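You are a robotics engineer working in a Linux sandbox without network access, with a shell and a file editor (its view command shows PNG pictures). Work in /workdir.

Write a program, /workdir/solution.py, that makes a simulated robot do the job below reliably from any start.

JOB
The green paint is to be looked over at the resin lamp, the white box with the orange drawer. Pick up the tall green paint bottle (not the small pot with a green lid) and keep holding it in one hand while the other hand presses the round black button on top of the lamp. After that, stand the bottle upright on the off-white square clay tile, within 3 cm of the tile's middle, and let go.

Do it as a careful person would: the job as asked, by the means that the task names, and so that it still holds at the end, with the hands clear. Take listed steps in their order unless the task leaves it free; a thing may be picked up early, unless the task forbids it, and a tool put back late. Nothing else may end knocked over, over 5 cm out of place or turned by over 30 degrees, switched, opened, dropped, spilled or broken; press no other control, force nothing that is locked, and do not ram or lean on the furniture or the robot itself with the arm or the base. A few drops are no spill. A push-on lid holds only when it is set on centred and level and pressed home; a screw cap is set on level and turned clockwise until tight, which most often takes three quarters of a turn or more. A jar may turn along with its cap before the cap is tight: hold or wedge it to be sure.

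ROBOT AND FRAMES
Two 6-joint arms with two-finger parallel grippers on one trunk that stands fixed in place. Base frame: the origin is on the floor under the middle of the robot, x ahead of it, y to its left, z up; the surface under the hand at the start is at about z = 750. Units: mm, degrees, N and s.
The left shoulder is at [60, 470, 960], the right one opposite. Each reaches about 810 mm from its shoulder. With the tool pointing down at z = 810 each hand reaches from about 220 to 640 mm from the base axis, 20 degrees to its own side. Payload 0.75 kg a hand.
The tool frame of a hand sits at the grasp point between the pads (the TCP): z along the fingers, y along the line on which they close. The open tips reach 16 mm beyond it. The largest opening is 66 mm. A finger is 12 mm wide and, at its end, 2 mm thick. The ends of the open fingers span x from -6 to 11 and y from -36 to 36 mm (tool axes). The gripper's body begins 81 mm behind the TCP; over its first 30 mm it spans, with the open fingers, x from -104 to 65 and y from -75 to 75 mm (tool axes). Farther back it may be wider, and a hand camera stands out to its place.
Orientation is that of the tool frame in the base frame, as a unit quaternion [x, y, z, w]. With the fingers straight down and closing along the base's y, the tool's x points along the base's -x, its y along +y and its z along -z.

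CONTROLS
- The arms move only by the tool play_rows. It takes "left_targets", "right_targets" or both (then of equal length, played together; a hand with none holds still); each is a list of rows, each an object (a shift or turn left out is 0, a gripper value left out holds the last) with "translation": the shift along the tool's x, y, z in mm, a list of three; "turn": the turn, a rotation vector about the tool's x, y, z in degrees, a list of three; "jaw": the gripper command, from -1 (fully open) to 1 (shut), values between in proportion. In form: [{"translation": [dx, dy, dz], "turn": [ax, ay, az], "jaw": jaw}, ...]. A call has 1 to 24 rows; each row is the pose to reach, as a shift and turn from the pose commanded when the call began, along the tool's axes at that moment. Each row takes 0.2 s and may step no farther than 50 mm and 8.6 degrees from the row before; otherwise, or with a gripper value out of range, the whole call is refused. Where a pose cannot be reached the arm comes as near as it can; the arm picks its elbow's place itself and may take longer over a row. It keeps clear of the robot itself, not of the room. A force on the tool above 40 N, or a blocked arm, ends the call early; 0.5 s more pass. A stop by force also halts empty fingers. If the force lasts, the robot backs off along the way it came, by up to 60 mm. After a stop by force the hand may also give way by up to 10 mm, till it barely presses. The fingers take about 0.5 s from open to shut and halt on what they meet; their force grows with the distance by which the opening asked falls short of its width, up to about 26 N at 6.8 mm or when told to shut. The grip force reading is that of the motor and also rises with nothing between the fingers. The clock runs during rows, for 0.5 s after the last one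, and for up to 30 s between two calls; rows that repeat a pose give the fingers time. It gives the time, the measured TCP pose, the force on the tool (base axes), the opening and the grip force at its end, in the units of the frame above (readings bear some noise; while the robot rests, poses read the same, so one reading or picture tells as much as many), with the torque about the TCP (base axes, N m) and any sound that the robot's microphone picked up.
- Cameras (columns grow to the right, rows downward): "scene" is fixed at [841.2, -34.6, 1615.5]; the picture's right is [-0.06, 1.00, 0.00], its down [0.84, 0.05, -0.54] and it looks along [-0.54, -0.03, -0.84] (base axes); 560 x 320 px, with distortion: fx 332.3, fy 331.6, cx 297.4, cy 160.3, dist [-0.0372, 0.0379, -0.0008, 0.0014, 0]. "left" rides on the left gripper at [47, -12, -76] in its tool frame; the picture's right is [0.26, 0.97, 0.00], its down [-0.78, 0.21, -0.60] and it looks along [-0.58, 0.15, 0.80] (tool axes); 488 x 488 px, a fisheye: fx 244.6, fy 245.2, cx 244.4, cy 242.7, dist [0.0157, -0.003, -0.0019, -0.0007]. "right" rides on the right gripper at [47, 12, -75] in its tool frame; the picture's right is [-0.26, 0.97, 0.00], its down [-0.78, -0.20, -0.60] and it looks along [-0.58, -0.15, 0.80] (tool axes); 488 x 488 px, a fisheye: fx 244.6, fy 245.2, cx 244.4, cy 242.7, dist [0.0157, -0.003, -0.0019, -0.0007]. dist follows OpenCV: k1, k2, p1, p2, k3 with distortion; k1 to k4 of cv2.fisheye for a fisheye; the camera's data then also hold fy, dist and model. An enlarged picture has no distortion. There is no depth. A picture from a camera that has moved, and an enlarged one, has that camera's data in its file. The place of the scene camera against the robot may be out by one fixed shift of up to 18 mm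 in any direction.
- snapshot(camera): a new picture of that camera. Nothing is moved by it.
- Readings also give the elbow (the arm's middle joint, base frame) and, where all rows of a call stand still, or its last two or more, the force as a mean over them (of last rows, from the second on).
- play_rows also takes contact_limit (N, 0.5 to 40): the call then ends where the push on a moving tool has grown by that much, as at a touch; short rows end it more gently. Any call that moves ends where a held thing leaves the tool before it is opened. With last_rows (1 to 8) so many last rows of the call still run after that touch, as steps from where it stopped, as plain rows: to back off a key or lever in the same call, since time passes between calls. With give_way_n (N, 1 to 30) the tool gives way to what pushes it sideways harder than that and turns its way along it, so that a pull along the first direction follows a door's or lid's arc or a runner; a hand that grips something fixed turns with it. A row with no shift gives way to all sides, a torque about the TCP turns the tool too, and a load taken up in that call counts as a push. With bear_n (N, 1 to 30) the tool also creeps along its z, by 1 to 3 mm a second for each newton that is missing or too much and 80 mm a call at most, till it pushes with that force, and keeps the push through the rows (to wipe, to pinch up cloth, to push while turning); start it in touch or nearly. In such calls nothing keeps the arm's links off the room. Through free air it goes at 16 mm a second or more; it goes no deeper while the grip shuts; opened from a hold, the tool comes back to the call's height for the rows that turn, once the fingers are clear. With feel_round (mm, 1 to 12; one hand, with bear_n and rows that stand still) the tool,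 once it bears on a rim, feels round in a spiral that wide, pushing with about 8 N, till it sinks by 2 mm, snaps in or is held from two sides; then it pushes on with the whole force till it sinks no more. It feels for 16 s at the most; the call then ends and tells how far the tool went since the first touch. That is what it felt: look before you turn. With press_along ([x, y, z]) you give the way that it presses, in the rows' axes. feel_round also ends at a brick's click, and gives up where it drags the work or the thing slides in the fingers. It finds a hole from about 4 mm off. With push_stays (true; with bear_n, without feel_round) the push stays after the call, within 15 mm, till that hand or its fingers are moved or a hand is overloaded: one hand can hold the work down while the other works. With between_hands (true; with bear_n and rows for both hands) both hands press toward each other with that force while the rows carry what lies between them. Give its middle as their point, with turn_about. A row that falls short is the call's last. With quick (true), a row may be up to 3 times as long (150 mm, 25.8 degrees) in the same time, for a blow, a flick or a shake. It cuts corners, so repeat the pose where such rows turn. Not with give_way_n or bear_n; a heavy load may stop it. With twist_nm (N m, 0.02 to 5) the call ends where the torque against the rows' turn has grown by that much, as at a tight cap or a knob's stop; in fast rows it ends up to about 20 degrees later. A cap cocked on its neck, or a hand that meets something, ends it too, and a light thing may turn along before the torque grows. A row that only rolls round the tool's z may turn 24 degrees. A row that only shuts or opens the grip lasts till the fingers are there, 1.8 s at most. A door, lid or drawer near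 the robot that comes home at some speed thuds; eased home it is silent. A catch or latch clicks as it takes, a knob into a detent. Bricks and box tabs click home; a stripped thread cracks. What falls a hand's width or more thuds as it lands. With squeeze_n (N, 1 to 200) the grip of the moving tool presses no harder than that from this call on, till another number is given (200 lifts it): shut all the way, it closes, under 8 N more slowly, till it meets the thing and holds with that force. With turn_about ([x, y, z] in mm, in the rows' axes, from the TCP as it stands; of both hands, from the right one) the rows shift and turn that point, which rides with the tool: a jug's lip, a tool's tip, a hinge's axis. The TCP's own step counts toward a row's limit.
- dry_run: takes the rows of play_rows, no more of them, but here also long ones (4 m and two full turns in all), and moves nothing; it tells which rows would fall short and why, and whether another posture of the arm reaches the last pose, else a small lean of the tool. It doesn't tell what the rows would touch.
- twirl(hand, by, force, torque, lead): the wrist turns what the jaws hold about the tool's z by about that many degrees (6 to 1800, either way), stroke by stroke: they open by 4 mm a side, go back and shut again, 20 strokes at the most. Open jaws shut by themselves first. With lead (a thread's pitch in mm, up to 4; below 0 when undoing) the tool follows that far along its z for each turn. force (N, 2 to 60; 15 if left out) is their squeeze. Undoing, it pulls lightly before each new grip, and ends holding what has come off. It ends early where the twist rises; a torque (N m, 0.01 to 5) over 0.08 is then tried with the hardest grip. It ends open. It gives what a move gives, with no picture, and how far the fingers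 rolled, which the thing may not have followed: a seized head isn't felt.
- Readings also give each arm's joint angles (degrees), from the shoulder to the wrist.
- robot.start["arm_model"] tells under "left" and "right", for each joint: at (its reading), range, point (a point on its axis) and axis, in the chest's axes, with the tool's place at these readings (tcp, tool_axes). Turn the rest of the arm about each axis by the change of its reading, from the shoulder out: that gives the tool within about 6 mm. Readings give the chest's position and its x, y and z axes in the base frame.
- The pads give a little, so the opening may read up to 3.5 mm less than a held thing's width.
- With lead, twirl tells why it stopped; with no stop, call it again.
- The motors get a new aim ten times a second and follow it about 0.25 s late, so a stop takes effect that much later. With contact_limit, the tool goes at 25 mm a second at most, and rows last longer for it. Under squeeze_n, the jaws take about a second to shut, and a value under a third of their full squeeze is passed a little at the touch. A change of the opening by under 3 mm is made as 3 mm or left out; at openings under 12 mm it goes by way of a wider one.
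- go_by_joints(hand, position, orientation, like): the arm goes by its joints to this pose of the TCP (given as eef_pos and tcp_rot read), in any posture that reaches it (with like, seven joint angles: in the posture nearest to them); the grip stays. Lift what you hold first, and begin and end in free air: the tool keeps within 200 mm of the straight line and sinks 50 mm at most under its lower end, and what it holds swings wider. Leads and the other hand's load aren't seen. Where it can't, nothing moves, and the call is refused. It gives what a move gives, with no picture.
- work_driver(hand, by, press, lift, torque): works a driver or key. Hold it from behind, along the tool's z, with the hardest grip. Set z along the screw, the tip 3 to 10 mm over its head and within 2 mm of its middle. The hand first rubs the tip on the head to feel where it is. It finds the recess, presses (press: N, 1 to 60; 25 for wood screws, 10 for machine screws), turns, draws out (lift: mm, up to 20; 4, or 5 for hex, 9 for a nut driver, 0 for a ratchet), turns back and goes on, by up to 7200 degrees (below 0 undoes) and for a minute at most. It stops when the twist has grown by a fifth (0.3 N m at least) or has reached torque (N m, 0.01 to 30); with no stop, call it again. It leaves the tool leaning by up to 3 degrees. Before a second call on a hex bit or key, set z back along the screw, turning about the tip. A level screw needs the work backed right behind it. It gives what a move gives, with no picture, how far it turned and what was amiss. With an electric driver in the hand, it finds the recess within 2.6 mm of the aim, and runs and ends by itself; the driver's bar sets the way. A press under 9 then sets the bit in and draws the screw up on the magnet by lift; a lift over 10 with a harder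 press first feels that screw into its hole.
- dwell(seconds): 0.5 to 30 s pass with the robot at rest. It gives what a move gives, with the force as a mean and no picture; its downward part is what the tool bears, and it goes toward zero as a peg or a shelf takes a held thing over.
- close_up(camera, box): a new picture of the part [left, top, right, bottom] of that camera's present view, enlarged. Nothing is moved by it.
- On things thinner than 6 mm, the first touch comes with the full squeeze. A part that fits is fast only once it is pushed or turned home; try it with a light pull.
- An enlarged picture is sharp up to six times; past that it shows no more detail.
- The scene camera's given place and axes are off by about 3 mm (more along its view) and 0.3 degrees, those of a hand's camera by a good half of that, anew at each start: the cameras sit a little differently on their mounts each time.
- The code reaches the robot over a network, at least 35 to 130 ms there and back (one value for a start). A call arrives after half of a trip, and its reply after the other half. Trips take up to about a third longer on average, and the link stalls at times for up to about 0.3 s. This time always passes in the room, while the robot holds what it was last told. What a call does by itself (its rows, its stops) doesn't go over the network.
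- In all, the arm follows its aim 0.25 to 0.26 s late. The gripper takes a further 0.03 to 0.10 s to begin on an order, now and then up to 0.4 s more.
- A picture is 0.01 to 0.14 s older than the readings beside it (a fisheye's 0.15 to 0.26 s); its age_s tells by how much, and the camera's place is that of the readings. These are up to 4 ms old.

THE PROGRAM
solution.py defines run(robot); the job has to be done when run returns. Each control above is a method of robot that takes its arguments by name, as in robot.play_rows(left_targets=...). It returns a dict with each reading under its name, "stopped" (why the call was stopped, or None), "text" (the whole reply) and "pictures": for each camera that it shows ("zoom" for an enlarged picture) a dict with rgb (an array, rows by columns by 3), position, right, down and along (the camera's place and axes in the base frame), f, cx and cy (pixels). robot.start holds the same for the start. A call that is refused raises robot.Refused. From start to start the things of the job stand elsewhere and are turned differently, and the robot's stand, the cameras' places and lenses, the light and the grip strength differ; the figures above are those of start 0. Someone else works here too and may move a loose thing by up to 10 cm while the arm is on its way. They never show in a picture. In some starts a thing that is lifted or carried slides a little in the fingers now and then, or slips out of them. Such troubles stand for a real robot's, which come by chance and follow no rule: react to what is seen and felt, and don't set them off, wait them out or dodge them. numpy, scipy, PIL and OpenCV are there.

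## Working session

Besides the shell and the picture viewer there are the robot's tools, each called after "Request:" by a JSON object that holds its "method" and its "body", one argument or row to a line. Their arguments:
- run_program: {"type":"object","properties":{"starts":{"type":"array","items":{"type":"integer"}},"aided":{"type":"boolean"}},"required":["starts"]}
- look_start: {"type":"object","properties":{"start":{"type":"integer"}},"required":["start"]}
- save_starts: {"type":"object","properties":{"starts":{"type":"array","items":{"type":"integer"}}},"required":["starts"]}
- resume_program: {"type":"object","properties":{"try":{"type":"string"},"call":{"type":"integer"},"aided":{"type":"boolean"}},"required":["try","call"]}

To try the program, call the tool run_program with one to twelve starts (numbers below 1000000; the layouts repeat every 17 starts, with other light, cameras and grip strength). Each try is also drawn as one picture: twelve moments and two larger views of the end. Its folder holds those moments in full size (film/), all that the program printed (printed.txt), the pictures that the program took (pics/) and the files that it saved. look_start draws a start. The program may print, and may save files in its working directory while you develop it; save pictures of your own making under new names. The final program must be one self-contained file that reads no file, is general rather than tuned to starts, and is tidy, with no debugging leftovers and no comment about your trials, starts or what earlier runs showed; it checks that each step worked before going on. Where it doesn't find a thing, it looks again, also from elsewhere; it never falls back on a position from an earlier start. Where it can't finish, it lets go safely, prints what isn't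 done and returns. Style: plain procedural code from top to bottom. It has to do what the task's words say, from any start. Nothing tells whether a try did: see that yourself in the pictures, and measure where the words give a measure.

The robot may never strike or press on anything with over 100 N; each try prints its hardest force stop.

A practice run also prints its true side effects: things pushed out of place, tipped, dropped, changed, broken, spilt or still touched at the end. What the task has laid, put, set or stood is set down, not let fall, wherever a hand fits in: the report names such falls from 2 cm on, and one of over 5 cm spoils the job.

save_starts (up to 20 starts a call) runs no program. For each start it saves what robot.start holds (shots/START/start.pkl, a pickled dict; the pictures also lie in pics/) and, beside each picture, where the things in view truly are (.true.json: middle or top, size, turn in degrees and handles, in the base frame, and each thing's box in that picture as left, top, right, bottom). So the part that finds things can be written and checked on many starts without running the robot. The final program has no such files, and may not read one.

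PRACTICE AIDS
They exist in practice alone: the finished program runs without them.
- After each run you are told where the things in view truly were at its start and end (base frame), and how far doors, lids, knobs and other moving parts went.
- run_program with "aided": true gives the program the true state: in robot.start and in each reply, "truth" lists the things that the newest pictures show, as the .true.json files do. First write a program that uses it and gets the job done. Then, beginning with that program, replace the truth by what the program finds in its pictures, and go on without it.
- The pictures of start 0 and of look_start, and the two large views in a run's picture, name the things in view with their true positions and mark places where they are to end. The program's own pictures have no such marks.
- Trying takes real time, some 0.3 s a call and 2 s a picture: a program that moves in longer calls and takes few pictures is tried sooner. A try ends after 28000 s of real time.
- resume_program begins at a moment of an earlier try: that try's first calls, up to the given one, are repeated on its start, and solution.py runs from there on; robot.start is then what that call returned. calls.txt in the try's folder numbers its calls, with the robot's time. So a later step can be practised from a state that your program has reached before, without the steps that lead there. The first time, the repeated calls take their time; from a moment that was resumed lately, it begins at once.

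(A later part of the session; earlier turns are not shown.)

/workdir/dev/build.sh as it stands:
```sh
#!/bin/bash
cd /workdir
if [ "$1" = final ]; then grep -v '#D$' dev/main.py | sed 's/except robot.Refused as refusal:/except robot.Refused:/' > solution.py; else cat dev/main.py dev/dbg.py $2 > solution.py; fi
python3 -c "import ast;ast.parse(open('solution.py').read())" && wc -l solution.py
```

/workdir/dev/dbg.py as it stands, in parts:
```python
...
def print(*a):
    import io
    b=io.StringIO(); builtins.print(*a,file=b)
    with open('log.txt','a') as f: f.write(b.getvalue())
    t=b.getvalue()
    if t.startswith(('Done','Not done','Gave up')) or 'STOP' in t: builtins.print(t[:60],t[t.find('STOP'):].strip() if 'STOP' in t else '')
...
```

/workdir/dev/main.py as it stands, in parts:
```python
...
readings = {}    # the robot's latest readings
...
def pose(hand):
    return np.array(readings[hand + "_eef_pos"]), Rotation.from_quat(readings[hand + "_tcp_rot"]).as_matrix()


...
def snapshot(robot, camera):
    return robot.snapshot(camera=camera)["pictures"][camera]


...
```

Request:
{"method": "run_program", "body": {
  "starts": [11,101,102,103,104,105,106,107,108,109,110,111]
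}}

```text
start 11: the program ran to its end; ended at 83 s after 65 calls; force stops 0; side effects: none; picture: runs/013_start11/film.png
truly, at the start (base frame, mm): acrylic paint bottle middle [316.0, -67.0, 799.0], turned 45.0 degrees; resin lamp button middle [685.0, -180.0, 843.0], slid to -0.0 (shut 0.0, open 2.0); dry clay tile middle [369.0, 47.0, 754.0], turned -50.0 degrees; lid middle [316.0, -67.0, 846.0], turned 45.0 degrees; clay disc middle [510.0, 90.0, 754.0], turned -90.0 degrees; clay disc middle [511.0, 20.0, 754.0], turned -90.0 degrees; pink polymer clay slab middle [510.0, -270.0, 754.0], turned -84.0 degrees; rinsing cup middle [575.0, -28.0, 788.0], turned -90.0 degrees; yellow clay ball middle [616.0, 50.0, 763.0]; sponge middle [635.0, -265.0, 766.0]; back roller middle [644.0, -445.0, 855.0], turned to 0.0 degrees (shut 0.0, open 360.0); clay roller crank middle [616.0, -493.0, 874.0], turned to 0.0 degrees (shut 0.0, open 360.0); green paint pot lid middle [699.0, 69.0, 779.0], turned -90.0 degrees; resin lamp drawer middle [683.0, -130.0, 774.0], slid to 0.0 (shut 0.0, open 100.0); red paint pot lid middle [688.0, 192.0, 779.0], turned -90.0 degrees; green paint pot middle [699.0, 69.0, 765.0], turned -90.0 degrees
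truly, at the end (base frame, mm): acrylic paint bottle middle [370.0, 42.0, 807.0], turned 56.0 degrees; resin lamp button middle [685.0, -180.0, 843.0], slid to -0.0 (shut 0.0, open 2.0); dry clay tile middle [369.0, 46.0, 754.0], turned -50.0 degrees; lid middle [369.0, 42.0, 854.0], turned 56.0 degrees; clay disc middle [510.0, 90.0, 754.0], turned -90.0 degrees; clay disc middle [511.0, 20.0, 754.0], turned -90.0 degrees; rinsing cup middle [575.0, -28.0, 788.0], turned -90.0 degrees; yellow clay ball middle [616.0, 50.0, 763.0]; clay roller crank middle [616.0, -493.0, 874.0], turned to 0.0 degrees (shut 0.0, open 360.0); back roller middle [644.0, -445.0, 855.0], turned to 0.0 degrees (shut 0.0, open 360.0); ribbed modelling tool middle [562.0, 373.0, 754.0], turned -160.0 degrees; red paint pot lid middle [688.0, 192.0, 779.0], turned -90.0 degrees; red paint pot middle [688.0, 192.0, 765.0], turned -90.0 degrees; green paint pot lid middle [699.0, 69.0, 779.0], turned -90.0 degrees; green paint pot middle [699.0, 69.0, 765.0], turned -90.0 degrees; pink polymer clay slab middle [510.0, -270.0, 754.0], turned -84.0 degrees
truly, parts that move: resin lamp button slides from 0 (shut) to 2 (open) mm: -0 at the start, -0 to 1.5 on the way, -0 at the end; back roller turns from 0 (shut) to 360 (open) degrees: 0 at the start, 0 to 0 on the way, 0 at the end; clay roller crank turns from 0 (shut) to 360 (open) degrees: 0 at the start, 0 to 0 on the way, 0 at the end; resin lamp drawer slides from 0 (shut) to 100 (open) mm: 0 at the start, 0 to 0 on the way, 0 at the end
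Done.

start 101: the program ran to its end; ended at 85 s after 64 calls; force stops 0; side effects: none; picture: runs/013_start101/film.png
truly, at the start (base frame, mm): acrylic paint bottle middle [347.0, -117.0, 799.0], turned 148.0 degrees; resin lamp button middle [685.0, -130.0, 843.0], slid to -0.0 (shut 0.0, open 2.0); dry clay tile middle [420.0, 81.0, 754.0], turned -66.0 degrees; lid middle [347.0, -117.0, 846.0], turned 148.0 degrees; clay disc middle [511.0, 70.0, 754.0], turned -90.0 degrees; clay disc middle [510.0, 140.0, 754.0], turned -90.0 degrees; rinsing cup middle [575.0, 22.0, 788.0], turned -90.0 degrees; pink polymer clay slab middle [510.0, -220.0, 754.0], turned -84.0 degrees; yellow clay ball middle [616.0, 100.0, 763.0]
truly, at the end (base frame, mm): acrylic paint bottle middle [421.0, 75.0, 807.0], turned 164.0 degrees; resin lamp button middle [685.0, -130.0, 843.0], slid to -0.0 (shut 0.0, open 2.0); dry clay tile middle [420.0, 81.0, 754.0], turned -66.0 degrees; lid middle [421.0, 75.0, 854.0], turned 164.0 degrees; clay disc middle [510.0, 140.0, 754.0], turned -90.0 degrees; clay disc middle [511.0, 70.0, 754.0], turned -90.0 degrees; rinsing cup middle [575.0, 22.0, 788.0], turned -90.0 degrees; yellow clay ball middle [616.0, 100.0, 763.0]; clay roller crank middle [616.0, -443.0, 874.0], turned to 0.0 degrees (shut 0.0, open 360.0); red paint pot lid middle [688.0, 242.0, 779.0], turned -90.0 degrees; green paint pot lid middle [699.0, 119.0, 779.0], turned -90.0 degrees; red paint pot middle [688.0, 242.0, 765.0], turned -90.0 degrees; green paint pot middle [699.0, 119.0, 765.0], turned -90.0 degrees; ribbed modelling tool middle [562.0, 423.0, 754.0], turned -160.0 degrees; back roller middle [644.0, -395.0, 855.0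], turned to 0.0 degrees (shut 0.0, open 360.0); blue paint pot lid middle [728.0, 188.0, 779.0], turned -90.0 degrees
truly, parts that move: resin lamp button slides from 0 (shut) to 2 (open) mm: -0 at the start, -0 to 1.5 on the way, -0 at the end; clay roller crank turns from 0 (shut) to 360 (open) degrees: 0 at the start, 0 to 0 on the way, 0 at the end; back roller turns from 0 (shut) to 360 (open) degrees: 0 at the start, 0 to 0 on the way, 0 at the end; resin lamp drawer slides from 0 (shut) to 100 (open) mm: 0 at the start, 0 to 0 on the way, 0 at the end
Done.

start 102: the program ran to its end; ended at 82 s after 64 calls; force stops 0; side effects: none; picture: runs/013_start102/film.png
truly, at the start (base frame, mm): acrylic paint bottle middle [287.0, -163.0, 799.0], turned -135.0 degrees; resin lamp button middle [685.0, -130.0, 843.0], slid to -0.0 (shut 0.0, open 2.0); dry clay tile middle [395.0, 61.0, 754.0], turned -158.0 degrees; lid middle [287.0, -163.0, 846.0], turned -135.0 degrees; clay disc middle [511.0, 71.0, 754.0], turned -90.0 degrees; clay disc middle [510.0, 141.0, 754.0], turned -90.0 degrees; rinsing cup middle [575.0, 22.0, 788.0], turned -90.0 degrees; yellow clay ball middle [616.0, 100.0, 763.0]; pink polymer clay slab middle [510.0, -220.0, 754.0], turned -84.0 degrees; green paint pot lid middle [699.0, 119.0, 779.0], turned -90.0 degrees; resin lamp drawer middle [683.0, -80.0, 774.0], slid to 0.0 (shut 0.0, open 100.0); green paint pot middle [699.0, 119.0, 765.0], turned -90.0 degrees; resin pot lid middle [722.0, 59.0, 779.0], turned -90.0 degrees; resin pot middle [722.0, 59.0, 765.0], turned -90.0 degrees; resin lamp middle [720.0, -80.0, 795.0], turned -90.0 degrees; red paint pot lid middle [688.0, 242.0,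 779.0], turned -90.0 degrees
truly, at the end (base frame, mm): acrylic paint bottle middle [399.0, 56.0, 807.0], turned -113.0 degrees; resin lamp button middle [685.0, -130.0, 843.0], slid to -0.0 (shut 0.0, open 2.0); dry clay tile middle [395.0, 61.0, 754.0], turned -158.0 degrees; lid middle [400.0, 56.0, 854.0], turned -113.0 degrees; clay disc middle [510.0, 141.0, 754.0], turned -90.0 degrees; clay disc middle [511.0, 71.0, 754.0], turned -90.0 degrees; rinsing cup middle [575.0, 22.0, 788.0], turned -90.0 degrees; yellow clay ball middle [616.0, 100.0, 763.0]; clay roller crank middle [616.0, -443.0, 874.0], turned to 0.0 degrees (shut 0.0, open 360.0); back roller middle [644.0, -395.0, 855.0], turned to 0.0 degrees (shut 0.0, open 360.0); red paint pot lid middle [688.0, 242.0, 779.0], turned -90.0 degrees; green paint pot lid middle [699.0, 119.0, 779.0], turned -90.0 degrees; red paint pot middle [688.0, 242.0, 765.0], turned -90.0 degrees; green paint pot middle [699.0, 119.0, 765.0], turned -90.0 degrees; ribbed modelling tool middle [562.0, 424.0, 754.0], turned -160.0 degrees; blue paint pot lid middle [728.0, 188.0, 779.0], turned -90.0 degrees
truly, parts that move: resin lamp button slides from 0 (shut) to 2 (open) mm: -0 at the start, -0 to 1.5 on the way, -0 at the end; resin lamp drawer slides from 0 (shut) to 100 (open) mm: 0 at the start, 0 to 0 on the way, 0 at the end; clay roller crank turns from 0 (shut) to 360 (open) degrees: 0 at the start, 0 to 0 on the way, 0 at the end; back roller turns from 0 (shut) to 360 (open) degrees: 0 at the start, 0 to 0 on the way, 0 at the end
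Done.

start 103: the program ran to its end; ended at 86 s after 65 calls; force stops 0; side effects: none; picture: runs/013_start103/film.png
truly, at the start (base frame, mm): acrylic paint bottle middle [287.0, -180.0, 799.0], turned 161.0 degrees; resin lamp button middle [685.0, -180.0, 843.0], slid to -0.0 (shut 0.0, open 2.0); dry clay tile middle [405.0, 31.0, 754.0], turned 52.0 degrees; lid middle [287.0, -180.0, 846.0], turned 161.0 degrees; clay disc middle [511.0, 20.0, 754.0], turned -90.0 degrees; clay disc middle [510.0, 90.0, 754.0], turned -90.0 degrees; rinsing cup middle [575.0, -28.0, 788.0], turned -90.0 degrees; pink polymer clay slab middle [510.0, -270.0, 754.0], turned -84.0 degrees; clay roller crank middle [616.0, -493.0, 874.0], turned to 0.0 degrees (shut 0.0, open 360.0); yellow clay ball middle [616.0, 50.0, 763.0]
truly, at the end (base frame, mm): acrylic paint bottle middle [408.0, 26.0, 807.0], turned 174.0 degrees; resin lamp button middle [685.0, -180.0, 843.0], slid to -0.0 (shut 0.0, open 2.0); dry clay tile middle [405.0, 31.0, 754.0], turned 53.0 degrees; lid middle [408.0, 26.0, 854.0], turned 174.0 degrees; clay disc middle [510.0, 90.0, 754.0], turned -90.0 degrees; clay disc middle [511.0, 20.0, 754.0], turned -90.0 degrees; rinsing cup middle [575.0, -28.0, 788.0], turned -90.0 degrees; yellow clay ball middle [616.0, 50.0, 763.0]; clay roller crank middle [616.0, -493.0, 874.0], turned to 0.0 degrees (shut 0.0, open 360.0); red paint pot lid middle [688.0, 192.0, 779.0], turned -90.0 degrees; green paint pot lid middle [699.0, 69.0, 779.0], turned -90.0 degrees; red paint pot middle [688.0, 192.0, 765.0], turned -90.0 degrees; green paint pot middle [699.0, 69.0, 765.0], turned -90.0 degrees; back roller middle [644.0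, -445.0, 855.0], turned to 0.0 degrees (shut 0.0, open 360.0); ribbed modelling tool middle [562.0, 373.0, 754.0], turned -160.0 degrees; blue paint pot lid middle [728.0, 138.0, 779.0], turned -90.0 degrees
truly, parts that move: resin lamp button slides from 0 (shut) to 2 (open) mm: -0 at the start, -0 to 1.5 on the way, -0 at the end; clay roller crank turns from 0 (shut) to 360 (open) degrees: 0 at the start, 0 to 0 on the way, 0 at the end; back roller turns from 0 (shut) to 360 (open) degrees: 0 at the start, 0 to 0 on the way, 0 at the end; resin lamp drawer slides from 0 (shut) to 100 (open) mm: 0 at the start, 0 to 0 on the way, 0 at the end
Done.

start 104: the program ran to its end; ended at 83 s after 69 calls; force stops 0; side effects: none; picture: runs/013_start104/film.png
truly, at the start (base frame, mm): acrylic paint bottle middle [267.0, -155.0, 799.0], turned -82.0 degrees; resin lamp button middle [685.0, -180.0, 843.0], slid to -0.0 (shut 0.0, open 2.0); dry clay tile middle [236.0, -72.0, 754.0], turned 167.0 degrees; lid middle [267.0, -155.0, 846.0], turned -82.0 degrees; clay roller crank middle [616.0, -493.0, 874.0], turned to 0.0 degrees (shut 0.0, open 360.0); clay disc middle [511.0, 20.0, 754.0], turned -90.0 degrees; pink polymer clay slab middle [510.0, -270.0, 754.0], turned -84.0 degrees; clay disc middle [510.0, 90.0, 754.0], turned -90.0 degrees; rinsing cup middle [575.0, -28.0, 788.0], turned -90.0 degrees; sponge middle [635.0, -265.0, 766.0]; yellow clay ball middle [616.0, 50.0, 763.0]
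truly, at the end (base frame, mm): acrylic paint bottle middle [236.0, -77.0, 807.0], turned -106.0 degrees; resin lamp button middle [685.0, -180.0, 843.0], slid to -0.0 (shut 0.0, open 2.0); dry clay tile middle [236.0, -73.0, 754.0], turned 168.0 degrees; lid middle [236.0, -77.0, 854.0], turned -106.0 degrees; clay disc middle [511.0, 20.0, 754.0], turned -90.0 degrees; clay disc middle [510.0, 90.0, 754.0], turned -90.0 degrees; rinsing cup middle [575.0, -28.0, 788.0], turned -90.0 degrees; clay roller crank middle [616.0, -493.0, 874.0], turned to 0.0 degrees (shut 0.0, open 360.0); yellow clay ball middle [616.0, 50.0, 763.0]; pink polymer clay slab middle [510.0, -270.0, 754.0], turned -84.0 degrees
truly, parts that move: resin lamp button slides from 0 (shut) to 2 (open) mm: -0 at the start, -0 to 1.5 on the way, -0 at the end; clay roller crank turns from 0 (shut) to 360 (open) degrees: 0 at the start, 0 to 0 on the way, 0 at the end; resin lamp drawer slides from 0 (shut) to 100 (open) mm: 0 at the start, 0 to 0 on the way, 0 at the end; back roller turns from 0 (shut) to 360 (open) degrees: 0 at the start, 0 to 0 on the way, 0 at the end
Done.

start 105: the program ran to its end; ended at 84 s after 67 calls; force stops 0; side effects: none; picture: runs/013_start105/film.png
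truly, at the start (base frame, mm): acrylic paint bottle middle [376.0, -130.0, 799.0], turned 0.0 degrees; resin lamp button middle [685.0, -130.0, 843.0], slid to -0.0 (shut 0.0, open 2.0); dry clay tile middle [394.0, 61.0, 754.0], turned -36.0 degrees; lid middle [376.0, -130.0, 846.0], turned 0.0 degrees; clay disc middle [511.0, 71.0, 754.0], turned -90.0 degrees; pink polymer clay slab middle [510.0, -220.0, 754.0], turned -84.0 degrees; clay disc middle [510.0, 141.0, 754.0], turned -90.0 degrees; rinsing cup middle [575.0, 22.0, 788.0], turned -90.0 degrees; yellow clay ball middle [616.0, 100.0, 763.0]; clay roller crank middle [616.0, -443.0, 874.0], turned to 0.0 degrees (shut 0.0, open 360.0); sponge middle [635.0, -215.0, 766.0]; back roller middle [644.0, -395.0, 855.0], turned to 0.0 degrees (shut 0.0, open 360.0); green paint pot lid middle [699.0, 119.0, 779.0], turned -90.0 degrees; resin lamp drawer middle [683.0, -80.0, 774.0], slid to 0.0 (shut 0.0, open 100.0); green paint pot middle [699.0, 119.0, 765.0], turned -90.0 degrees; resin pot lid middle [722.0, 59.0, 779.0], turned -90.0 degrees
truly, at the end (base frame, mm): acrylic paint bottle middle [398.0, 57.0, 807.0], turned 7.0 degrees; resin lamp button middle [685.0, -130.0, 843.0], slid to -0.0 (shut 0.0, open 2.0); dry clay tile middle [394.0, 61.0, 754.0], turned -36.0 degrees; lid middle [397.0, 57.0, 854.0], turned 7.0 degrees; clay disc middle [510.0, 141.0, 754.0], turned -90.0 degrees; clay disc middle [511.0, 71.0, 754.0], turned -90.0 degrees; rinsing cup middle [575.0, 22.0, 788.0], turned -90.0 degrees; yellow clay ball middle [616.0, 100.0, 763.0]; clay roller crank middle [616.0, -443.0, 874.0], turned to 0.0 degrees (shut 0.0, open 360.0); back roller middle [644.0, -395.0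, 855.0], turned to 0.0 degrees (shut 0.0, open 360.0); green paint pot lid middle [699.0, 119.0, 779.0], turned -90.0 degrees; red paint pot lid middle [688.0, 242.0, 779.0], turned -90.0 degrees; green paint pot middle [699.0, 119.0, 765.0], turned -90.0 degrees; red paint pot middle [688.0, 242.0, 765.0], turned -90.0 degrees; ribbed modelling tool middle [562.0, 424.0, 754.0], turned -160.0 degrees; blue paint pot lid middle [728.0, 188.0, 779.0], turned -90.0 degrees
truly, parts that move: resin lamp button slides from 0 (shut) to 2 (open) mm: -0 at the start, -0 to 1.5 on the way, -0 at the end; clay roller crank turns from 0 (shut) to 360 (open) degrees: 0 at the start, 0 to 0 on the way, 0 at the end; back roller turns from 0 (shut) to 360 (open) degrees: 0 at the start, 0 to 0 on the way, 0 at the end; resin lamp drawer slides from 0 (shut) to 100 (open) mm: 0 at the start, 0 to 0 on the way, 0 at the end
Done.

start 106: the program ran to its end; ended at 86 s after 64 calls; force stops 0; side effects: none; picture: runs/013_start106/film.png
truly, at the start (base frame, mm): acrylic paint bottle middle [355.0, -69.0, 799.0], turned -1.0 degrees; resin lamp button middle [685.0, -130.0, 843.0], slid to -0.0 (shut 0.0, open 2.0); dry clay tile middle [408.0, 52.0, 754.0], turned 50.0 degrees; lid middle [355.0, -69.0, 846.0], turned -1.0 degrees; clay disc middle [511.0, 71.0, 754.0], turned -90.0 degrees; clay disc middle [510.0, 141.0, 754.0], turned -90.0 degrees; rinsing cup middle [575.0, 22.0, 788.0], turned -90.0 degrees; clay roller crank middle [616.0, -443.0, 874.0], turned to 0.0 degrees (shut 0.0, open 360.0); pink polymer clay slab middle [510.0, -220.0, 754.0], turned -84.0 degrees; yellow clay ball middle [616.0, 100.0, 763.0]; sponge middle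 [635.0, -215.0, 766.0]; green paint pot lid middle [699.0, 119.0, 779.0], turned -90.0 degrees; green paint pot middle [699.0, 119.0, 765.0], turned -90.0 degrees; red paint pot lid middle [688.0, 242.0, 779.0], turned -90.0 degrees; resin pot lid middle [722.0, 59.0, 779.0], turned -90.0 degrees; resin lamp drawer middle [683.0, -80.0, 774.0], slid to 0.0 (shut 0.0, open 100.0)
truly, at the end (base frame, mm): acrylic paint bottle middle [411.0, 45.0, 807.0], turned 14.0 degrees; resin lamp button middle [685.0, -130.0, 843.0], slid to -0.0 (shut 0.0, open 2.0); dry clay tile middle [408.0, 52.0, 754.0], turned 50.0 degrees; lid middle [412.0, 45.0, 854.0], turned 14.0 degrees; clay disc middle [510.0, 141.0, 754.0], turned -90.0 degrees; clay disc middle [511.0, 71.0, 754.0], turned -90.0 degrees; rinsing cup middle [575.0, 22.0, 788.0], turned -90.0 degrees; yellow clay ball middle [616.0, 100.0, 763.0]; clay roller crank middle [616.0, -443.0, 874.0], turned to 0.0 degrees (shut 0.0, open 360.0); green paint pot lid middle [699.0, 119.0, 779.0], turned -90.0 degrees; red paint pot lid middle [688.0, 242.0, 779.0], turned -90.0 degrees; green paint pot middle [699.0, 119.0, 765.0], turned -90.0 degrees; red paint pot middle [688.0, 242.0, 765.0], turned -90.0 degrees; ribbed modelling tool middle [562.0, 424.0, 754.0], turned -160.0 degrees; blue paint pot lid middle [728.0, 188.0, 779.0], turned -90.0 degrees; resin pot lid middle [722.0, 59.0, 779.0], turned -90.0 degrees
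truly, parts that move: resin lamp button slides from 0 (shut) to 2 (open) mm: -0 at the start, -0 to 1.5 on the way, -0 at the end; clay roller crank turns from 0 (shut) to 360 (open) degrees: 0 at the start, 0 to 0 on the way, 0 at the end; resin lamp drawer slides from 0 (shut) to 100 (open) mm: 0 at the start, 0 to 0 on the way, 0 at the end
Done.

start 107: the program ran to its end; ended at 86 s after 70 calls; force stops 0; side effects: none; picture: runs/013_start107/film.png
truly, at the start (base frame, mm): acrylic paint bottle middle [366.0, 28.0, 799.0], turned 67.0 degrees; resin lamp button middle [635.0, -80.0, 843.0], slid to -0.0 (shut 0.0, open 2.0); dry clay tile middle [266.0, -49.0, 754.0], turned -144.0 degrees; lid middle [366.0, 28.0, 846.0], turned 67.0 degrees; clay disc middle [460.0, 190.0, 754.0], turned -90.0 degrees; clay disc middle [461.0, 120.0, 754.0], turned -90.0 degrees; rinsing cup middle [525.0, 72.0, 788.0], turned -90.0 degrees; yellow clay ball middle [566.0, 150.0, 763.0]; green paint pot lid middle [649.0, 169.0, 779.0], turned -90.0 degrees; red paint pot lid middle [638.0, 292.0, 779.0], turned -90.0 degrees; green paint pot middle [649.0, 169.0, 765.0], turned -90.0 degrees; red paint pot middle [638.0, 292.0, 765.0], turned -90.0 degrees; resin pot lid middle [672.0, 109.0, 779.0], turned -90.0 degrees; blue paint pot lid middle [678.0, 238.0, 779.0], turned -90.0 degrees; resin pot middle [672.0, 109.0, 765.0], turned -90.0 degrees; blue paint pot middle [678.0, 238.0, 765.0], turned -90.0 degrees
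truly, at the end (base frame, mm): acrylic paint bottle middle [272.0, -58.0, 807.0], turned 52.0 degrees; resin lamp button middle [635.0, -80.0, 843.0], slid to -0.0 (shut 0.0, open 2.0); dry clay tile middle [266.0, -50.0, 754.0], turned -144.0 degrees; lid middle [272.0, -58.0, 854.0], turned 52.0 degrees; clay disc middle [461.0, 120.0, 754.0], turned -90.0 degrees; rinsing cup middle [525.0, 72.0, 788.0], turned -90.0 degrees; clay roller crank middle [566.0, -393.0, 874.0], turned to 0.0 degrees (shut 0.0, open 360.0); clay disc middle [460.0, 190.0, 754.0], turned -90.0 degrees; pink polymer clay slab middle [460.0, -170.0, 754.0], turned -84.0 degrees; back roller middle [594.0, -345.0, 855.0], turned to 0.0 degrees (shut 0.0, open 360.0); yellow clay ball middle [566.0, 150.0, 763.0]; resin lamp drawer middle [633.0, -30.0, 774.0], slid to 0.0 (shut 0.0, open 100.0); sponge middle [585.0, -165.0, 766.0]; green paint pot lid middle [649.0, 169.0, 779.0], turned -90.0 degrees; resin lamp middle [670.0, -30.0, 795.0], turned -90.0 degrees; green paint pot middle [649.0, 169.0, 765.0], turned -90.0 degrees
truly, parts that move: resin lamp button slides from 0 (shut) to 2 (open) mm: -0 at the start, -0 to 1.5 on the way, -0 at the end; clay roller crank turns from 0 (shut) to 360 (open) degrees: 0 at the start, 0 to 0 on the way, 0 at the end; back roller turns from 0 (shut) to 360 (open) degrees: 0 at the start, 0 to 0 on the way, 0 at the end; resin lamp drawer slides from 0 (shut) to 100 (open) mm: 0 at the start, 0 to 0 on the way, 0 at the end
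Done.

start 108: the program ran to its end; ended at 77 s after 64 calls; force stops 0; side effects: none; picture: runs/013_start108/film.png
truly, at the start (base frame, mm): acrylic paint bottle middle [361.0, -162.0, 799.0], turned -8.0 degrees; resin lamp button middle [635.0, -130.0, 843.0], slid to -0.0 (shut 0.0, open 2.0); dry clay tile middle [279.0, -69.0, 754.0], turned -128.0 degrees; lid middle [361.0, -162.0, 846.0], turned -8.0 degrees; clay roller crank middle [566.0, -443.0, 874.0], turned to 0.0 degrees (shut 0.0, open 360.0); clay disc middle [461.0, 71.0, 754.0], turned -90.0 degrees; rinsing cup middle [525.0, 22.0, 788.0], turned -90.0 degrees; back roller middle [594.0, -395.0, 855.0], turned to 0.0 degrees (shut 0.0, open 360.0); clay disc middle [460.0, 141.0, 754.0], turned -90.0 degrees; pink polymer clay slab middle [460.0, -220.0, 754.0], turned -84.0 degrees; yellow clay ball middle [566.0, 100.0, 763.0]; sponge middle [585.0, -215.0, 766.0]; resin lamp drawer middle [633.0, -80.0, 774.0], slid to 0.0 (shut 0.0, open 100.0); resin lamp middle [670.0, -80.0, 795.0], turned -90.0 degrees; green paint pot lid middle [649.0, 119.0, 779.0], turned -90.0 degrees; resin pot lid middle [672.0, 59.0, 779.0], turned -90.0 degrees
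truly, at the end (base frame, mm): acrylic paint bottle middle [276.0, -73.0, 807.0], turned -21.0 degrees; resin lamp button middle [635.0, -130.0, 843.0], slid to -0.0 (shut 0.0, open 2.0); dry clay tile middle [279.0, -70.0, 754.0], turned -128.0 degrees; lid middle [276.0, -73.0, 854.0], turned -21.0 degrees; clay disc middle [461.0, 71.0, 754.0], turned -90.0 degrees; clay disc middle [460.0, 141.0, 754.0], turned -90.0 degrees; rinsing cup middle [525.0, 22.0, 788.0], turned -90.0 degrees; clay roller crank middle [566.0, -443.0, 874.0], turned to 0.0 degrees (shut 0.0, open 360.0); yellow clay ball middle [566.0, 100.0, 763.0]; pink polymer clay slab middle [460.0, -220.0, 754.0], turned -84.0 degrees; resin lamp drawer middle [633.0, -80.0, 774.0], slid to 0.0 (shut 0.0, open 100.0); green paint pot lid middle [649.0, 119.0, 779.0], turned -90.0 degrees; green paint pot middle [649.0, 119.0, 765.0], turned -90.0 degrees; resin pot lid middle [672.0, 59.0, 779.0], turned -90.0 degrees; sponge middle [585.0, -215.0, 766.0]; resin lamp middle [670.0, -80.0, 795.0], turned -90.0 degrees
truly, parts that move: resin lamp button slides from 0 (shut) to 2 (open) mm: -0 at the start, -0 to 0.6 on the way, -0 at the end; clay roller crank turns from 0 (shut) to 360 (open) degrees: 0 at the start, 0 to 0 on the way, 0 at the end; back roller turns from 0 (shut) to 360 (open) degrees: 0 at the start, 0 to 0 on the way, 0 at the end; resin lamp drawer slides from 0 (shut) to 100 (open) mm: 0 at the start, 0 to 0 on the way, 0 at the end
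Done.

start 109: the program ran to its end; ended at 81 s after 67 calls; force stops 0; side effects: none; picture: runs/013_start109/film.png
truly, at the start (base frame, mm): acrylic paint bottle middle [417.0, 25.0, 799.0], turned -4.0 degrees; resin lamp button middle [685.0, -130.0, 843.0], slid to -0.0 (shut 0.0, open 2.0); dry clay tile middle [309.0, 113.0, 754.0], turned 77.0 degrees; lid middle [417.0, 25.0, 846.0], turned -4.0 degrees; pink polymer clay slab middle [510.0, -220.0, 754.0], turned -84.0 degrees; clay disc middle [510.0, 140.0, 754.0], turned -90.0 degrees; clay disc middle [511.0, 70.0, 754.0], turned -90.0 degrees; rinsing cup middle [575.0, 22.0, 788.0], turned -90.0 degrees; sponge middle [635.0, -215.0, 766.0]; yellow clay ball middle [616.0, 100.0, 763.0]; resin lamp drawer middle [683.0, -80.0, 774.0], slid to 0.0 (shut 0.0, open 100.0); back roller middle [644.0, -395.0, 855.0], turned to 0.0 degrees (shut 0.0, open 360.0)
truly, at the end (base frame, mm): acrylic paint bottle middle [312.0, 108.0, 807.0], turned -9.0 degrees; resin lamp button middle [685.0, -130.0, 843.0], slid to -0.0 (shut 0.0, open 2.0); dry clay tile middle [309.0, 113.0, 754.0], turned 77.0 degrees; lid middle [311.0, 108.0, 854.0], turned -9.0 degrees; clay disc middle [510.0, 140.0, 754.0], turned -90.0 degrees; clay disc middle [511.0, 70.0, 754.0], turned -90.0 degrees; clay roller crank middle [616.0, -443.0, 874.0], turned to 0.0 degrees (shut 0.0, open 360.0); rinsing cup middle [575.0, 22.0, 788.0], turned -90.0 degrees; yellow clay ball middle [616.0, 100.0, 763.0]; ribbed modelling tool middle [562.0, 423.0, 754.0], turned -160.0 degrees; pink polymer clay slab middle [510.0, -220.0, 754.0], turned -84.0 degrees; red paint pot lid middle [688.0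, 242.0, 779.0], turned -90.0 degrees; red paint pot middle [688.0, 242.0, 765.0], turned -90.0 degrees
truly, parts that move: resin lamp button slides from 0 (shut) to 2 (open) mm: -0 at the start, -0 to 1.5 on the way, -0 at the end; resin lamp drawer slides from 0 (shut) to 100 (open) mm: 0 at the start, 0 to 0 on the way, 0 at the end; back roller turns from 0 (shut) to 360 (open) degrees: 0 at the start, 0 to 0 on the way, 0 at the end; clay roller crank turns from 0 (shut) to 360 (open) degrees: 0 at the start, 0 to 0 on the way, 0 at the end
Done.

start 110: the program ran to its end; ended at 96 s after 74 calls; force stops 0; side effects: none; picture: runs/013_start110/film.png
truly, at the start (base frame, mm): acrylic paint bottle middle [311.0, -121.0, 799.0], turned -22.0 degrees; resin lamp button middle [685.0, -180.0, 843.0], slid to -0.0 (shut 0.0, open 2.0); dry clay tile middle [411.0, 10.0, 754.0], turned 38.0 degrees; lid middle [311.0, -121.0, 846.0], turned -22.0 degrees; pink polymer clay slab middle [510.0, -270.0, 754.0], turned -84.0 degrees; clay disc middle [511.0, 20.0, 754.0], turned -90.0 degrees; clay roller crank middle [616.0, -493.0, 874.0], turned to 0.0 degrees (shut 0.0, open 360.0); clay disc middle [510.0, 90.0, 754.0], turned -90.0 degrees; back roller middle [644.0, -445.0, 855.0], turned to 0.0 degrees (shut 0.0, open 360.0); sponge middle [635.0, -265.0, 766.0]; rinsing cup middle [575.0, -28.0, 788.0], turned -90.0 degrees; yellow clay ball middle [616.0, 50.0, 763.0]; resin lamp drawer middle [683.0, -130.0, 774.0], slid to 0.0 (shut 0.0, open 100.0)
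truly, at the end (base frame, mm): acrylic paint bottle middle [416.0, 5.0, 807.0], turned -13.0 degrees; resin lamp button middle [685.0, -180.0, 843.0], slid to -0.0 (shut 0.0, open 2.0); dry clay tile middle [411.0, 10.0, 754.0], turned 38.0 degrees; lid middle [416.0, 5.0, 854.0], turned -13.0 degrees; clay disc middle [510.0, 90.0, 754.0], turned -90.0 degrees; clay disc middle [511.0, 20.0, 754.0], turned -90.0 degrees; rinsing cup middle [575.0, -28.0, 788.0], turned -90.0 degrees; yellow clay ball middle [616.0, 50.0, 763.0]; clay roller crank middle [616.0, -493.0, 874.0], turned to 0.0 degrees (shut 0.0, open 360.0); green paint pot lid middle [699.0, 69.0, 779.0], turned -90.0 degrees; red paint pot lid middle [688.0, 192.0, 779.0], turned -90.0 degrees; green paint pot middle [699.0, 69.0, 765.0], turned -90.0 degrees; red paint pot middle [688.0, 192.0, 765.0], turned -90.0 degrees; back roller middle [644.0, -445.0, 855.0], turned to 0.0 degrees (shut 0.0, open 360.0); blue paint pot lid middle [728.0, 138.0, 779.0], turned -90.0 degrees; resin pot lid middle [722.0, 9.0, 779.0], turned -90.0 degrees
truly, parts that move: resin lamp button slides from 0 (shut) to 2 (open) mm: -0 at the start, -0 to 1.5 on the way, -0 at the end; clay roller crank turns from 0 (shut) to 360 (open) degrees: 0 at the start, 0 to 0 on the way, 0 at the end; back roller turns from 0 (shut) to 360 (open) degrees: 0 at the start, 0 to 0 on the way, 0 at the end; resin lamp drawer slides from 0 (shut) to 100 (open) mm: 0 at the start, 0 to 0 on the way, 0 at the end
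Done.

start 111: the program ran to its end; ended at 80 s after 66 calls; force stops 0; side effects: none; picture: runs/013_start111/film.png
truly, at the start (base frame, mm): acrylic paint bottle middle [306.0, -25.0, 799.0], turned 126.0 degrees; resin lamp button middle [685.0, -130.0, 843.0], slid to -0.0 (shut 0.0, open 2.0); dry clay tile middle [252.0, 74.0, 754.0], turned 63.0 degrees; lid middle [306.0, -25.0, 846.0], turned 126.0 degrees; pink polymer clay slab middle [510.0, -220.0, 754.0], turned -84.0 degrees; sponge middle [635.0, -215.0, 766.0]; rinsing cup middle [575.0, 22.0, 788.0], turned -90.0 degrees; back roller middle [644.0, -395.0, 855.0], turned to 0.0 degrees (shut 0.0, open 360.0); clay roller crank middle [616.0, -443.0, 874.0], turned to 0.0 degrees (shut 0.0, open 360.0); clay disc middle [511.0, 70.0, 754.0], turned -90.0 degrees; clay disc middle [510.0, 140.0, 754.0], turned -90.0 degrees; resin lamp drawer middle [683.0, -80.0, 774.0], slid to 0.0 (shut 0.0, open 100.0); resin lamp middle [720.0, -80.0, 795.0], turned -90.0 degrees; yellow clay ball middle [616.0, 100.0, 763.0]
truly, at the end (base frame, mm): acrylic paint bottle middle [252.0, 67.0, 807.0], turned 102.0 degrees; resin lamp button middle [685.0, -130.0, 843.0], slid to -0.0 (shut 0.0, open 2.0); dry clay tile middle [252.0, 74.0, 754.0], turned 63.0 degrees; lid middle [252.0, 66.0, 854.0], turned 102.0 degrees; clay disc middle [510.0, 140.0, 754.0], turned -90.0 degrees; clay disc middle [511.0, 70.0, 754.0], turned -90.0 degrees; clay roller crank middle [616.0, -443.0, 874.0], turned to 0.0 degrees (shut 0.0, open 360.0); rinsing cup middle [575.0, 22.0, 788.0], turned -90.0 degrees; back roller middle [644.0, -395.0, 855.0], turned to 0.0 degrees (shut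 0.0, open 360.0); yellow clay ball middle [616.0, 100.0, 763.0]; pink polymer clay slab middle [510.0, -220.0, 754.0], turned -84.0 degrees; ribbed modelling tool middle [562.0, 423.0, 754.0], turned -160.0 degrees; red paint pot lid middle [688.0, 242.0, 779.0], turned -90.0 degrees; green paint pot lid middle [699.0, 119.0, 779.0], turned -90.0 degrees
truly, parts that move: resin lamp button slides from 0 (shut) to 2 (open) mm: -0 at the start, -0 to 1.5 on the way, -0 at the end; back roller turns from 0 (shut) to 360 (open) degrees: 0 at the start, 0 to 0 on the way, 0 at the end; clay roller crank turns from 0 (shut) to 360 (open) degrees: 0 at the start, 0 to 0 on the way, 0 at the end; resin lamp drawer slides from 0 (shut) to 100 (open) mm: 0 at the start, 0 to 0 on the way, 0 at the end
Done.
```

```bash
cd /workdir && grep -n "press_button\|push_down\|button\|heard" runs/013_start108/log.txt | sed 's/  */ /g' | cut -c1-200; echo; for d in runs/013*; do echo "== $d"; grep -B1 -A3 "heard" $d/log.txt | sed 's/  */ /g; s/w [0-9.]* J \[[^]]*\]//' | cut -c1-130; done
```

```text
1: guess spot_button [ 649.1 -120.2 840. ] axis [3.2 0.5] 0.79 1.0 
22:press_button>move r 30.0 [ 607.1 -147.7 956.1] lag [1.6 2.2 0.7] F [-17 -10 0] w 30.1 J [30 31 76 0 27 0] 
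23: guess spot_button [ 639.1 -132.3 834.7] axis [0.5 0. ] 0.94 1.0 
24:press_button>nudge r 32.7 [ 616.2 -143.4 913.2] lag [-0.7 -1.6 -6.1] F [1 2 5] w 30.1 J [30 35 77 1 20 -1] 
25: button [ 640.3 -133.8 835.1] axis [1.1 0.1] 0.95 1.0 tool [39.3 -4.3 72.2]
26:press_button>nudge r 34.6 [ 631.9 -138.8 879.3] lag [ 1.4 -0.4 -0.5] F [-20 -9 2] w 30.1 J [29 41 72 1 19 -2] 
27: button [ 642.1 -133.9 835.4] axis [ 1.7 -0. ] 0.95 1.0 tool [23.6 -0.9 38.7]
28:press_button>push_down r 35.7 [ 634. -138.4 872.1] lag [2.1 0. 0.7] F [-18 -9 2] w 30.1 J [29 43 71 2 19 -2] 
29:press_button>push_down r 36.6 [ 634.7 -138.1 867.9] lag [2.7 0.3 0.9] F [-18 -9 3] w 30.1 J [29 43 71 2 19 -2] 
30:press_button>push_down r 37.6 [ 635.9 -137.6 864.1] lag [2.3 0.1 0.7] F [-17 -10 3] w 30.1 J [29 44 71 2 19 -2] 
31:press_button>push_down r 38.5 [ 636.4 -136.9 862.1] lag [ 1.8 -0.6 -1.3] F [-11 -6 5] w 30.1 J [29 44 71 2 18 -3] 
32:press_button>push_down r 39.5 [ 637.5 -136.8 860.5] lag [ 0.3 -1.2 -3.7] F [-11 -5 5] w 30.1 J [29 44 71 2 18 -3] heard: click
33:press_button>push_down r 40.5 [ 638.5 -136.4 860.5] lag [-1.8 -2.2 -7.7] F [3 3 6] w 30.1 J [29 44 71 2 17 -3] 
34:press_button>swing_up r 42.6 [ 642. -134.9 917. ] lag [ 2. 0.5 29.4] F [ 1 2 -8] w 30.1 J [29 39 71 2 17 -3] 

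== runs/013_start101
press_button>push_down r 43.0 [ 694.5 -148.2 858. ] lag [-1.2 -4.3 -7.8] F [2 1 5]  
press_button>push_down r 44.0 [ 695.1 -148.2 856.3] lag [ -2.1 -4.1 -10.1] F [0 0 6]  heard: click
press_button>push_down r 45.1 [ 695.5 -147.9 856.4] lag [ -3.2 -4.2 -14.2] F [6 2 8]  
press_button>swing_up r 47.5 [ 698.5 -147.6 907.9] lag [ 2.3 -0.2 34. ] F [-2 -1 -8]  
park>rise>move r 48.8 [ 697.3 -147.4 938.4] lag [ 1.2 -0.2 31.6] F [-4 -1 -8]  
== runs/013_start102
press_button>push_down r 43.4 [ 678.9 -133.5 859.6] lag [-1.3 0.1 -4.6] F [1 0 5]  
press_button>push_down r 44.4 [ 679.5 -132.8 858.1] lag [-1.6 -0.6 -7.1] F [-2 -1 6]  heard: click
press_button>push_down r 45.4 [ 679.7 -132.5 857.7] lag [ -1.9 -1.4 -10.7] F [-5 -2 7]  
press_button>swing_up r 47.7 [ 683. -130.4 912.7] lag [ 2.6 0.7 33.2] F [-3 -2 -8]  
park>rise>move r 49.1 [ 680.7 -130.7 939. ] lag [ 2.3 0.3 31. ] F [ 8 4 -5]  
== runs/013_start103
press_button>push_down r 44.7 [ 674.4 -173. 860.2] lag [-2.4 -2.2 -8.6] F [4 3 6]  
press_button>push_down r 45.8 [ 674.9 -172.6 858.9] lag [ -2.9 -3.3 -11.3] F [4 3 6]  heard: click
press_button>push_down r 46.8 [ 675.5 -172.2 858.6] lag [ -3.9 -4.6 -15. ] F [2 3 8]  
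press_button>swing_up r 49.0 [ 677.9 -172.3 907.5] lag [ 2.3 -0.4 31.7] F [ 3 3 -7]  
park>rise>move r 50.4 [ 676.1 -171.5 938.7] lag [ 1.8 -0.8 31.3] F [ 0 0 -8]  
== runs/013_start104
press_button>push_down r 42.6 [ 684.2 -185.3 863.1] lag [-2.8 0.5 -5.8] F [5 1 5]  
press_button>push_down r 43.5 [ 684.3 -184.8 861.5] lag [-3.3 0.2 -8.2] F [4 1 6]  heard: click
press_button>push_down r 44.5 [ 684.9 -184.6 860.8] lag [ -4.4 -0.2 -11.5] F [9 4 6]  
press_button>swing_up r 46.9 [ 686.4 -182.7 915.2] lag [ 2. 1.6 30.3] F [11 4 -5]  
park>rise>move r 48.1 [ 684.9 -184.5 940.1] lag [ 1.5 1.8 29.9] F [-2 -2 -9]  
== runs/013_start105
press_button>push_down r 44.4 [ 679.5 -131.5 866.2] lag [-1.4 -3.3 -9.7] F [3 4 6]  
press_button>push_down r 45.3 [ 680.3 -131.4 865.2] lag [ -2.7 -3.5 -12.7] F [6 3 7]  heard: click
press_button>push_down r 46.3 [ 680.5 -131.4 865. ] lag [ -4. -3.7 -16.5] F [8 6 7]  
press_button>swing_up r 48.7 [ 681.4 -132.1 914.8] lag [ 2.8 1.1 32.5] F [ 0 -1 -9]  
park>rise>move r 49.9 [ 679.7 -133. 936.8] lag [ 1.7 0.9 33.2] F [ -2 -2 -10]  
== runs/013_start106
press_button>push_down r 44.6 [ 673. -126.2 864.7] lag [-0.9 -1.8 -5.1] F [0 0 5]  
press_button>push_down r 45.7 [ 673.3 -125.8 862.8] lag [-0.9 -2.7 -7.2] F [-3 -1 6]  heard: click
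press_button>push_down r 46.7 [ 674.7 -126.4 861.9] lag [ -2.1 -2.8 -10.3] F [-2 -1 8]  
press_button>swing_up r 49.2 [ 677.9 -125.1 918.3] lag [ 1.9 -0.1 31.9] F [ 4 1 -8]  
park>rise>move r 50.5 [ 675.7 -125.3 937.3] lag [ 2.2 0.2 32.7] F [-1 0 -9]  
== runs/013_start107
press_button>push_down r 44.0 [626.3 -86.4 857.6] lag [-0.1 -2.2 -5.8] F [4 3 5]  
press_button>push_down r 45.0 [626.8 -86. 855.8] lag [-0.3 -3.1 -8. ] F [5 4 5]  heard: click
press_button>push_down r 46.0 [627.7 -85.4 855. ] lag [ -1.3 -4.5 -11.2] F [5 3 7]  
press_button>swing_up r 48.2 [630.9 -84.8 908.2] lag [ 3.4 0.2 31.7] F [-2 -2 -8]  
park>rise>move r 49.6 [629. -85. 939.3] lag [ 1.9 0.2 30.7] F [-3 -2 -8]  
== runs/013_start108
press_button>push_down r 38.5 [ 636.4 -136.9 862.1] lag [ 1.8 -0.6 -1.3] F [-11 -6 5]  
press_button>push_down r 39.5 [ 637.5 -136.8 860.5] lag [ 0.3 -1.2 -3.7] F [-11 -5 5]  heard: click
press_button>push_down r 40.5 [ 638.5 -136.4 860.5] lag [-1.8 -2.2 -7.7] F [3 3 6]  
press_button>swing_up r 42.6 [ 642. -134.9 917. ] lag [ 2. 0.5 29.4] F [ 1 2 -8]  
park>rise>move r 43.8 [ 640.3 -136.4 940.5] lag [ 1.7 1.5 29.5] F [-1 0 -8]  
== runs/013_start109
press_button>push_down r 42.1 [ 677.2 -138.9 856.5] lag [-1.8 -0.5 -7.9] F [5 2 5]  
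press_button>push_down r 43.1 [ 677.2 -138.7 853.5] lag [-1.4 -0.7 -8.9] F [ 0 -2 7]  heard: click
press_button>push_down r 44.1 [ 678. -138.3 852.6] lag [ -1.9 -1.3 -12. ] F [-7 -2 7]  
press_button>swing_up r 46.4 [ 681.6 -135.3 906.1] lag [ 3.1 0.4 33. ] F [ 3 2 -7]  
park>rise>move r 47.8 [ 680.1 -135.4 937.6] lag [ 1.5 0.1 32.4] F [-2 0 -9]  
== runs/013_start11
press_button>push_down r 43.4 [ 679.4 -179.7 864.5] lag [-1.7 -0.2 -6.2] F [0 0 5]  
press_button>push_down r 44.4 [ 679.7 -179.6 860.1] lag [-1.5 -0.6 -5.8] F [-10 -4 4]  heard: click
press_button>push_down r 45.4 [ 680.7 -179.1 859.1] lag [-2.3 -1.6 -8.8] F [-6 -4 6]  
press_button>swing_up r 47.5 [ 685. -177.1 920.9] lag [ 1.2 0.1 25.5] F [16 8 -3]  
park>rise>move r 48.7 [ 682. -177.7 938.3] lag [ 3. 0.6 31.7] F [-3 -1 -8]  
== runs/013_start110
press_button>push_down r 45.3 [ 673.1 -181.8 861. ] lag [-2.1 -0.1 -6.2] F [-1 -2 5]  
press_button>push_down r 46.4 [ 673.7 -181.3 860.3] lag [-3. 0.2 -9.5] F [6 0 7]  heard: click
press_button>push_down r 47.5 [ 674. -180.5 859.3] lag [ -4. -0.2 -12.5] F [4 0 8]  
press_button>swing_up r 49.7 [ 676. -176.3 914.3] lag [ 2.3 -0.5 27.6] F [ 3 2 -8]  
park>rise>move r 51.0 [ 675.6 -176.7 941.4] lag [ 0.4 0.4 28.6] F [-2 -1 -9]  
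== runs/013_start111
press_button>push_down r 41.7 [ 675.6 -124.4 865.6] lag [ 1.9 -2.3 -1.9] F [-10 -6 5]  
press_button>push_down r 42.6 [ 676.2 -124.2 864.3] lag [ 1.7 -2. -4.6] F [-17 -11 5]  heard: click
press_button>push_down r 43.6 [ 677.3 -123.6 863.9] lag [ 0.6 -2.2 -8.2] F [-15 -11 6]  
press_button>swing_up r 46.0 [ 680.6 -122.1 924.1] lag [ 4. 0. 31.1] F [ 1 0 -8]  
park>rise>move r 47.1 [ 677.9 -122.9 939.7] lag [ 2.7 0.8 30.3] F [-3 0 -9]  
```

```bash
cd /workdir && sed -n 26,40p runs/013_start108/calls.txt; cat > dev/x_press.py <<'E'

def run(robot):
    readings.update(robot.start)
    for k in range(16):
        here, axes = pose("right")
        step = axes.T @ np.array([0, 0, -3.0 if k < 11 else 8.0])
        r = robot.play_rows(right_targets=[{"translation": list(step)}] * 2)
        readings.update(r)
        s = robot.snapshot(camera="right")
        now = [(t.get("now"), t.get("middle")) for t in s.get("truth", []) if t["name"] == "resin lamp button"]
        builtins.print(k, pose("right")[0], r["right_ft_force"], now, [l for l in r["text"].split("\n") if "heard" in l])
E
dev/build.sh dbg dev/x_press.py
```

```text
26 32.7 s snapshot
27 34.6 s play_rows
28 34.6 s snapshot
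29 35.7 s play_rows
30 36.6 s play_rows
31 37.6 s play_rows
32 38.5 s play_rows
33 39.5 s play_rows
34 40.5 s play_rows
35 42.6 s play_rows
36 43.8 s play_rows
37 44.9 s play_rows
38 45.0 s dry_run
39 49.1 s play_rows
40 49.2 s snapshot
883 solution.py
```

Request:
{"method": "resume_program", "body": {
  "try": "013_start108",
  "call": 31,
  "aided": true
}}

```text
start 108: the program ran to its end; ended at 54 s after 32 calls; force stops 0; side effects: uv key is still touched; stock2 green is still touched; picture: runs/014_start108/film.png
truly, at the start (base frame, mm): acrylic paint bottle middle [361.0, -162.0, 799.0], turned -8.0 degrees; resin lamp button middle [635.0, -130.0, 843.0], slid to -0.0 (shut 0.0, open 2.0); dry clay tile middle [279.0, -69.0, 754.0], turned -128.0 degrees; lid middle [361.0, -162.0, 846.0], turned -8.0 degrees; clay roller crank middle [566.0, -443.0, 874.0], turned to 0.0 degrees (shut 0.0, open 360.0); clay disc middle [461.0, 71.0, 754.0], turned -90.0 degrees; rinsing cup middle [525.0, 22.0, 788.0], turned -90.0 degrees; back roller middle [594.0, -395.0, 855.0], turned to 0.0 degrees (shut 0.0, open 360.0); clay disc middle [460.0, 141.0, 754.0], turned -90.0 degrees; pink polymer clay slab middle [460.0, -220.0, 754.0], turned -84.0 degrees; yellow clay ball middle [566.0, 100.0, 763.0]; sponge middle [585.0, -215.0, 766.0]; resin lamp drawer middle [633.0, -80.0, 774.0], slid to 0.0 (shut 0.0, open 100.0); resin lamp middle [670.0, -80.0, 795.0], turned -90.0 degrees; green paint pot lid middle [649.0, 119.0, 779.0], turned -90.0 degrees; resin pot lid middle [672.0, 59.0, 779.0], turned -90.0 degrees
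truly, at the end (base frame, mm): acrylic paint bottle middle [363.0, -166.0, 866.0], turned -7.0 degrees; resin lamp button middle [628.0, -134.0, 842.0], slid to 0.9 (shut 0.0, open 2.0); dry clay tile middle [279.0, -69.0, 754.0], turned -128.0 degrees; lid middle [363.0, -163.0, 913.0], turned -7.0 degrees; resin lamp middle [664.0, -85.0, 795.0], turned -91.0 degrees; resin lamp drawer middle [626.0, -84.0, 774.0], slid to 0.0 (shut 0.0, open 100.0); sponge middle [585.0, -215.0, 766.0]; pink polymer clay slab middle [460.0, -220.0, 754.0], turned -84.0 degrees; rinsing cup middle [525.0, 22.0, 788.0], turned -90.0 degrees; resin lamp cord middle [752.0, -276.0, 780.0]; resin pot lid middle [672.0, 59.0, 779.0], turned -90.0 degrees; resin pot middle [672.0, 59.0, 765.0], turned -90.0 degrees; yellow clay ball middle [566.0, 100.0, 763.0]; green paint pot lid middle [649.0, 119.0, 779.0], turned -90.0 degrees; green paint pot middle [649.0, 119.0, 765.0], turned -90.0 degrees; back roller middle [594.0, -395.0, 855.0], turned to 0.0 degrees (shut 0.0, open 360.0)
truly, parts that move: resin lamp button slides from 0 (shut) to 2 (open) mm: -0 at the start, -0 to 1.5 on the way, 0.9 at the end; clay roller crank turns from 0 (shut) to 360 (open) degrees: 0 at the start, 0 to 0 on the way, 0 at the end; back roller turns from 0 (shut) to 360 (open) degrees: 0 at the start, 0 to 0 on the way, 0 at the end; resin lamp drawer slides from 0 (shut) to 100 (open) mm: 0 at the start, 0 to 0 on the way, 0 at the end
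0 [ 636.4 -137.   862.8] [-13.9, -6.3, 4.2] [(-0.0, None)] []
1 [ 637.2 -137.   861.3] [-13.6, -6.0, 5.2] [(-0.0, None)] []
2 [ 637.9 -136.6  860.1] [-10.8, -5.8, 4.9] [(1.0, None)] ['heard: click']
3 [ 638.7 -136.3  859.5] [-7.3, -5.3, 6.4] [(1.5, None)] []
4 [ 639.4 -136.1  859.3] [-7.2, -4.7, 7.4] [(1.5, None)] []
5 [ 640.2 -135.4  859.3] [-10.7, -5.8, 8.7] [(1.5, None)] []
6 [ 641.3 -135.3  859.3] [-10.3, -5.5, 8.0] [(1.5, None)] []
7 [ 642.  -134.8  859. ] [-11.8, -6.0, 9.4] [(1.5, None)] []
8 [ 643.4 -134.1  858.3] [-3.3, -2.0, 9.8] [(1.5, None)] []
9 [ 643.7 -133.9  857.5] [-3.8, -2.2, 10.8] [(1.5, None)] []
10 [ 644.1 -133.7  857.3] [-8.8, -4.7, 13.5] [(1.5, None)] []
11 [ 644.1 -133.8  857.3] [-2.1, -0.5, 6.9] [(1.5, None)] []
12 [ 642.2 -134.7  857.6] [0.5, 1.5, 4.5] [(1.4, None)] []
13 [ 641.  -135.7  857.9] [-2.2, -0.7, 2.2] [(1.2, None)] []
14 [ 639.7 -136.1  858.1] [-2.0, -0.2, -0.3] [(1.2, None)] []
15 [ 637.6 -137.   858.3] [1.4, -0.5, -4.0] [(0.9, None)] []
```

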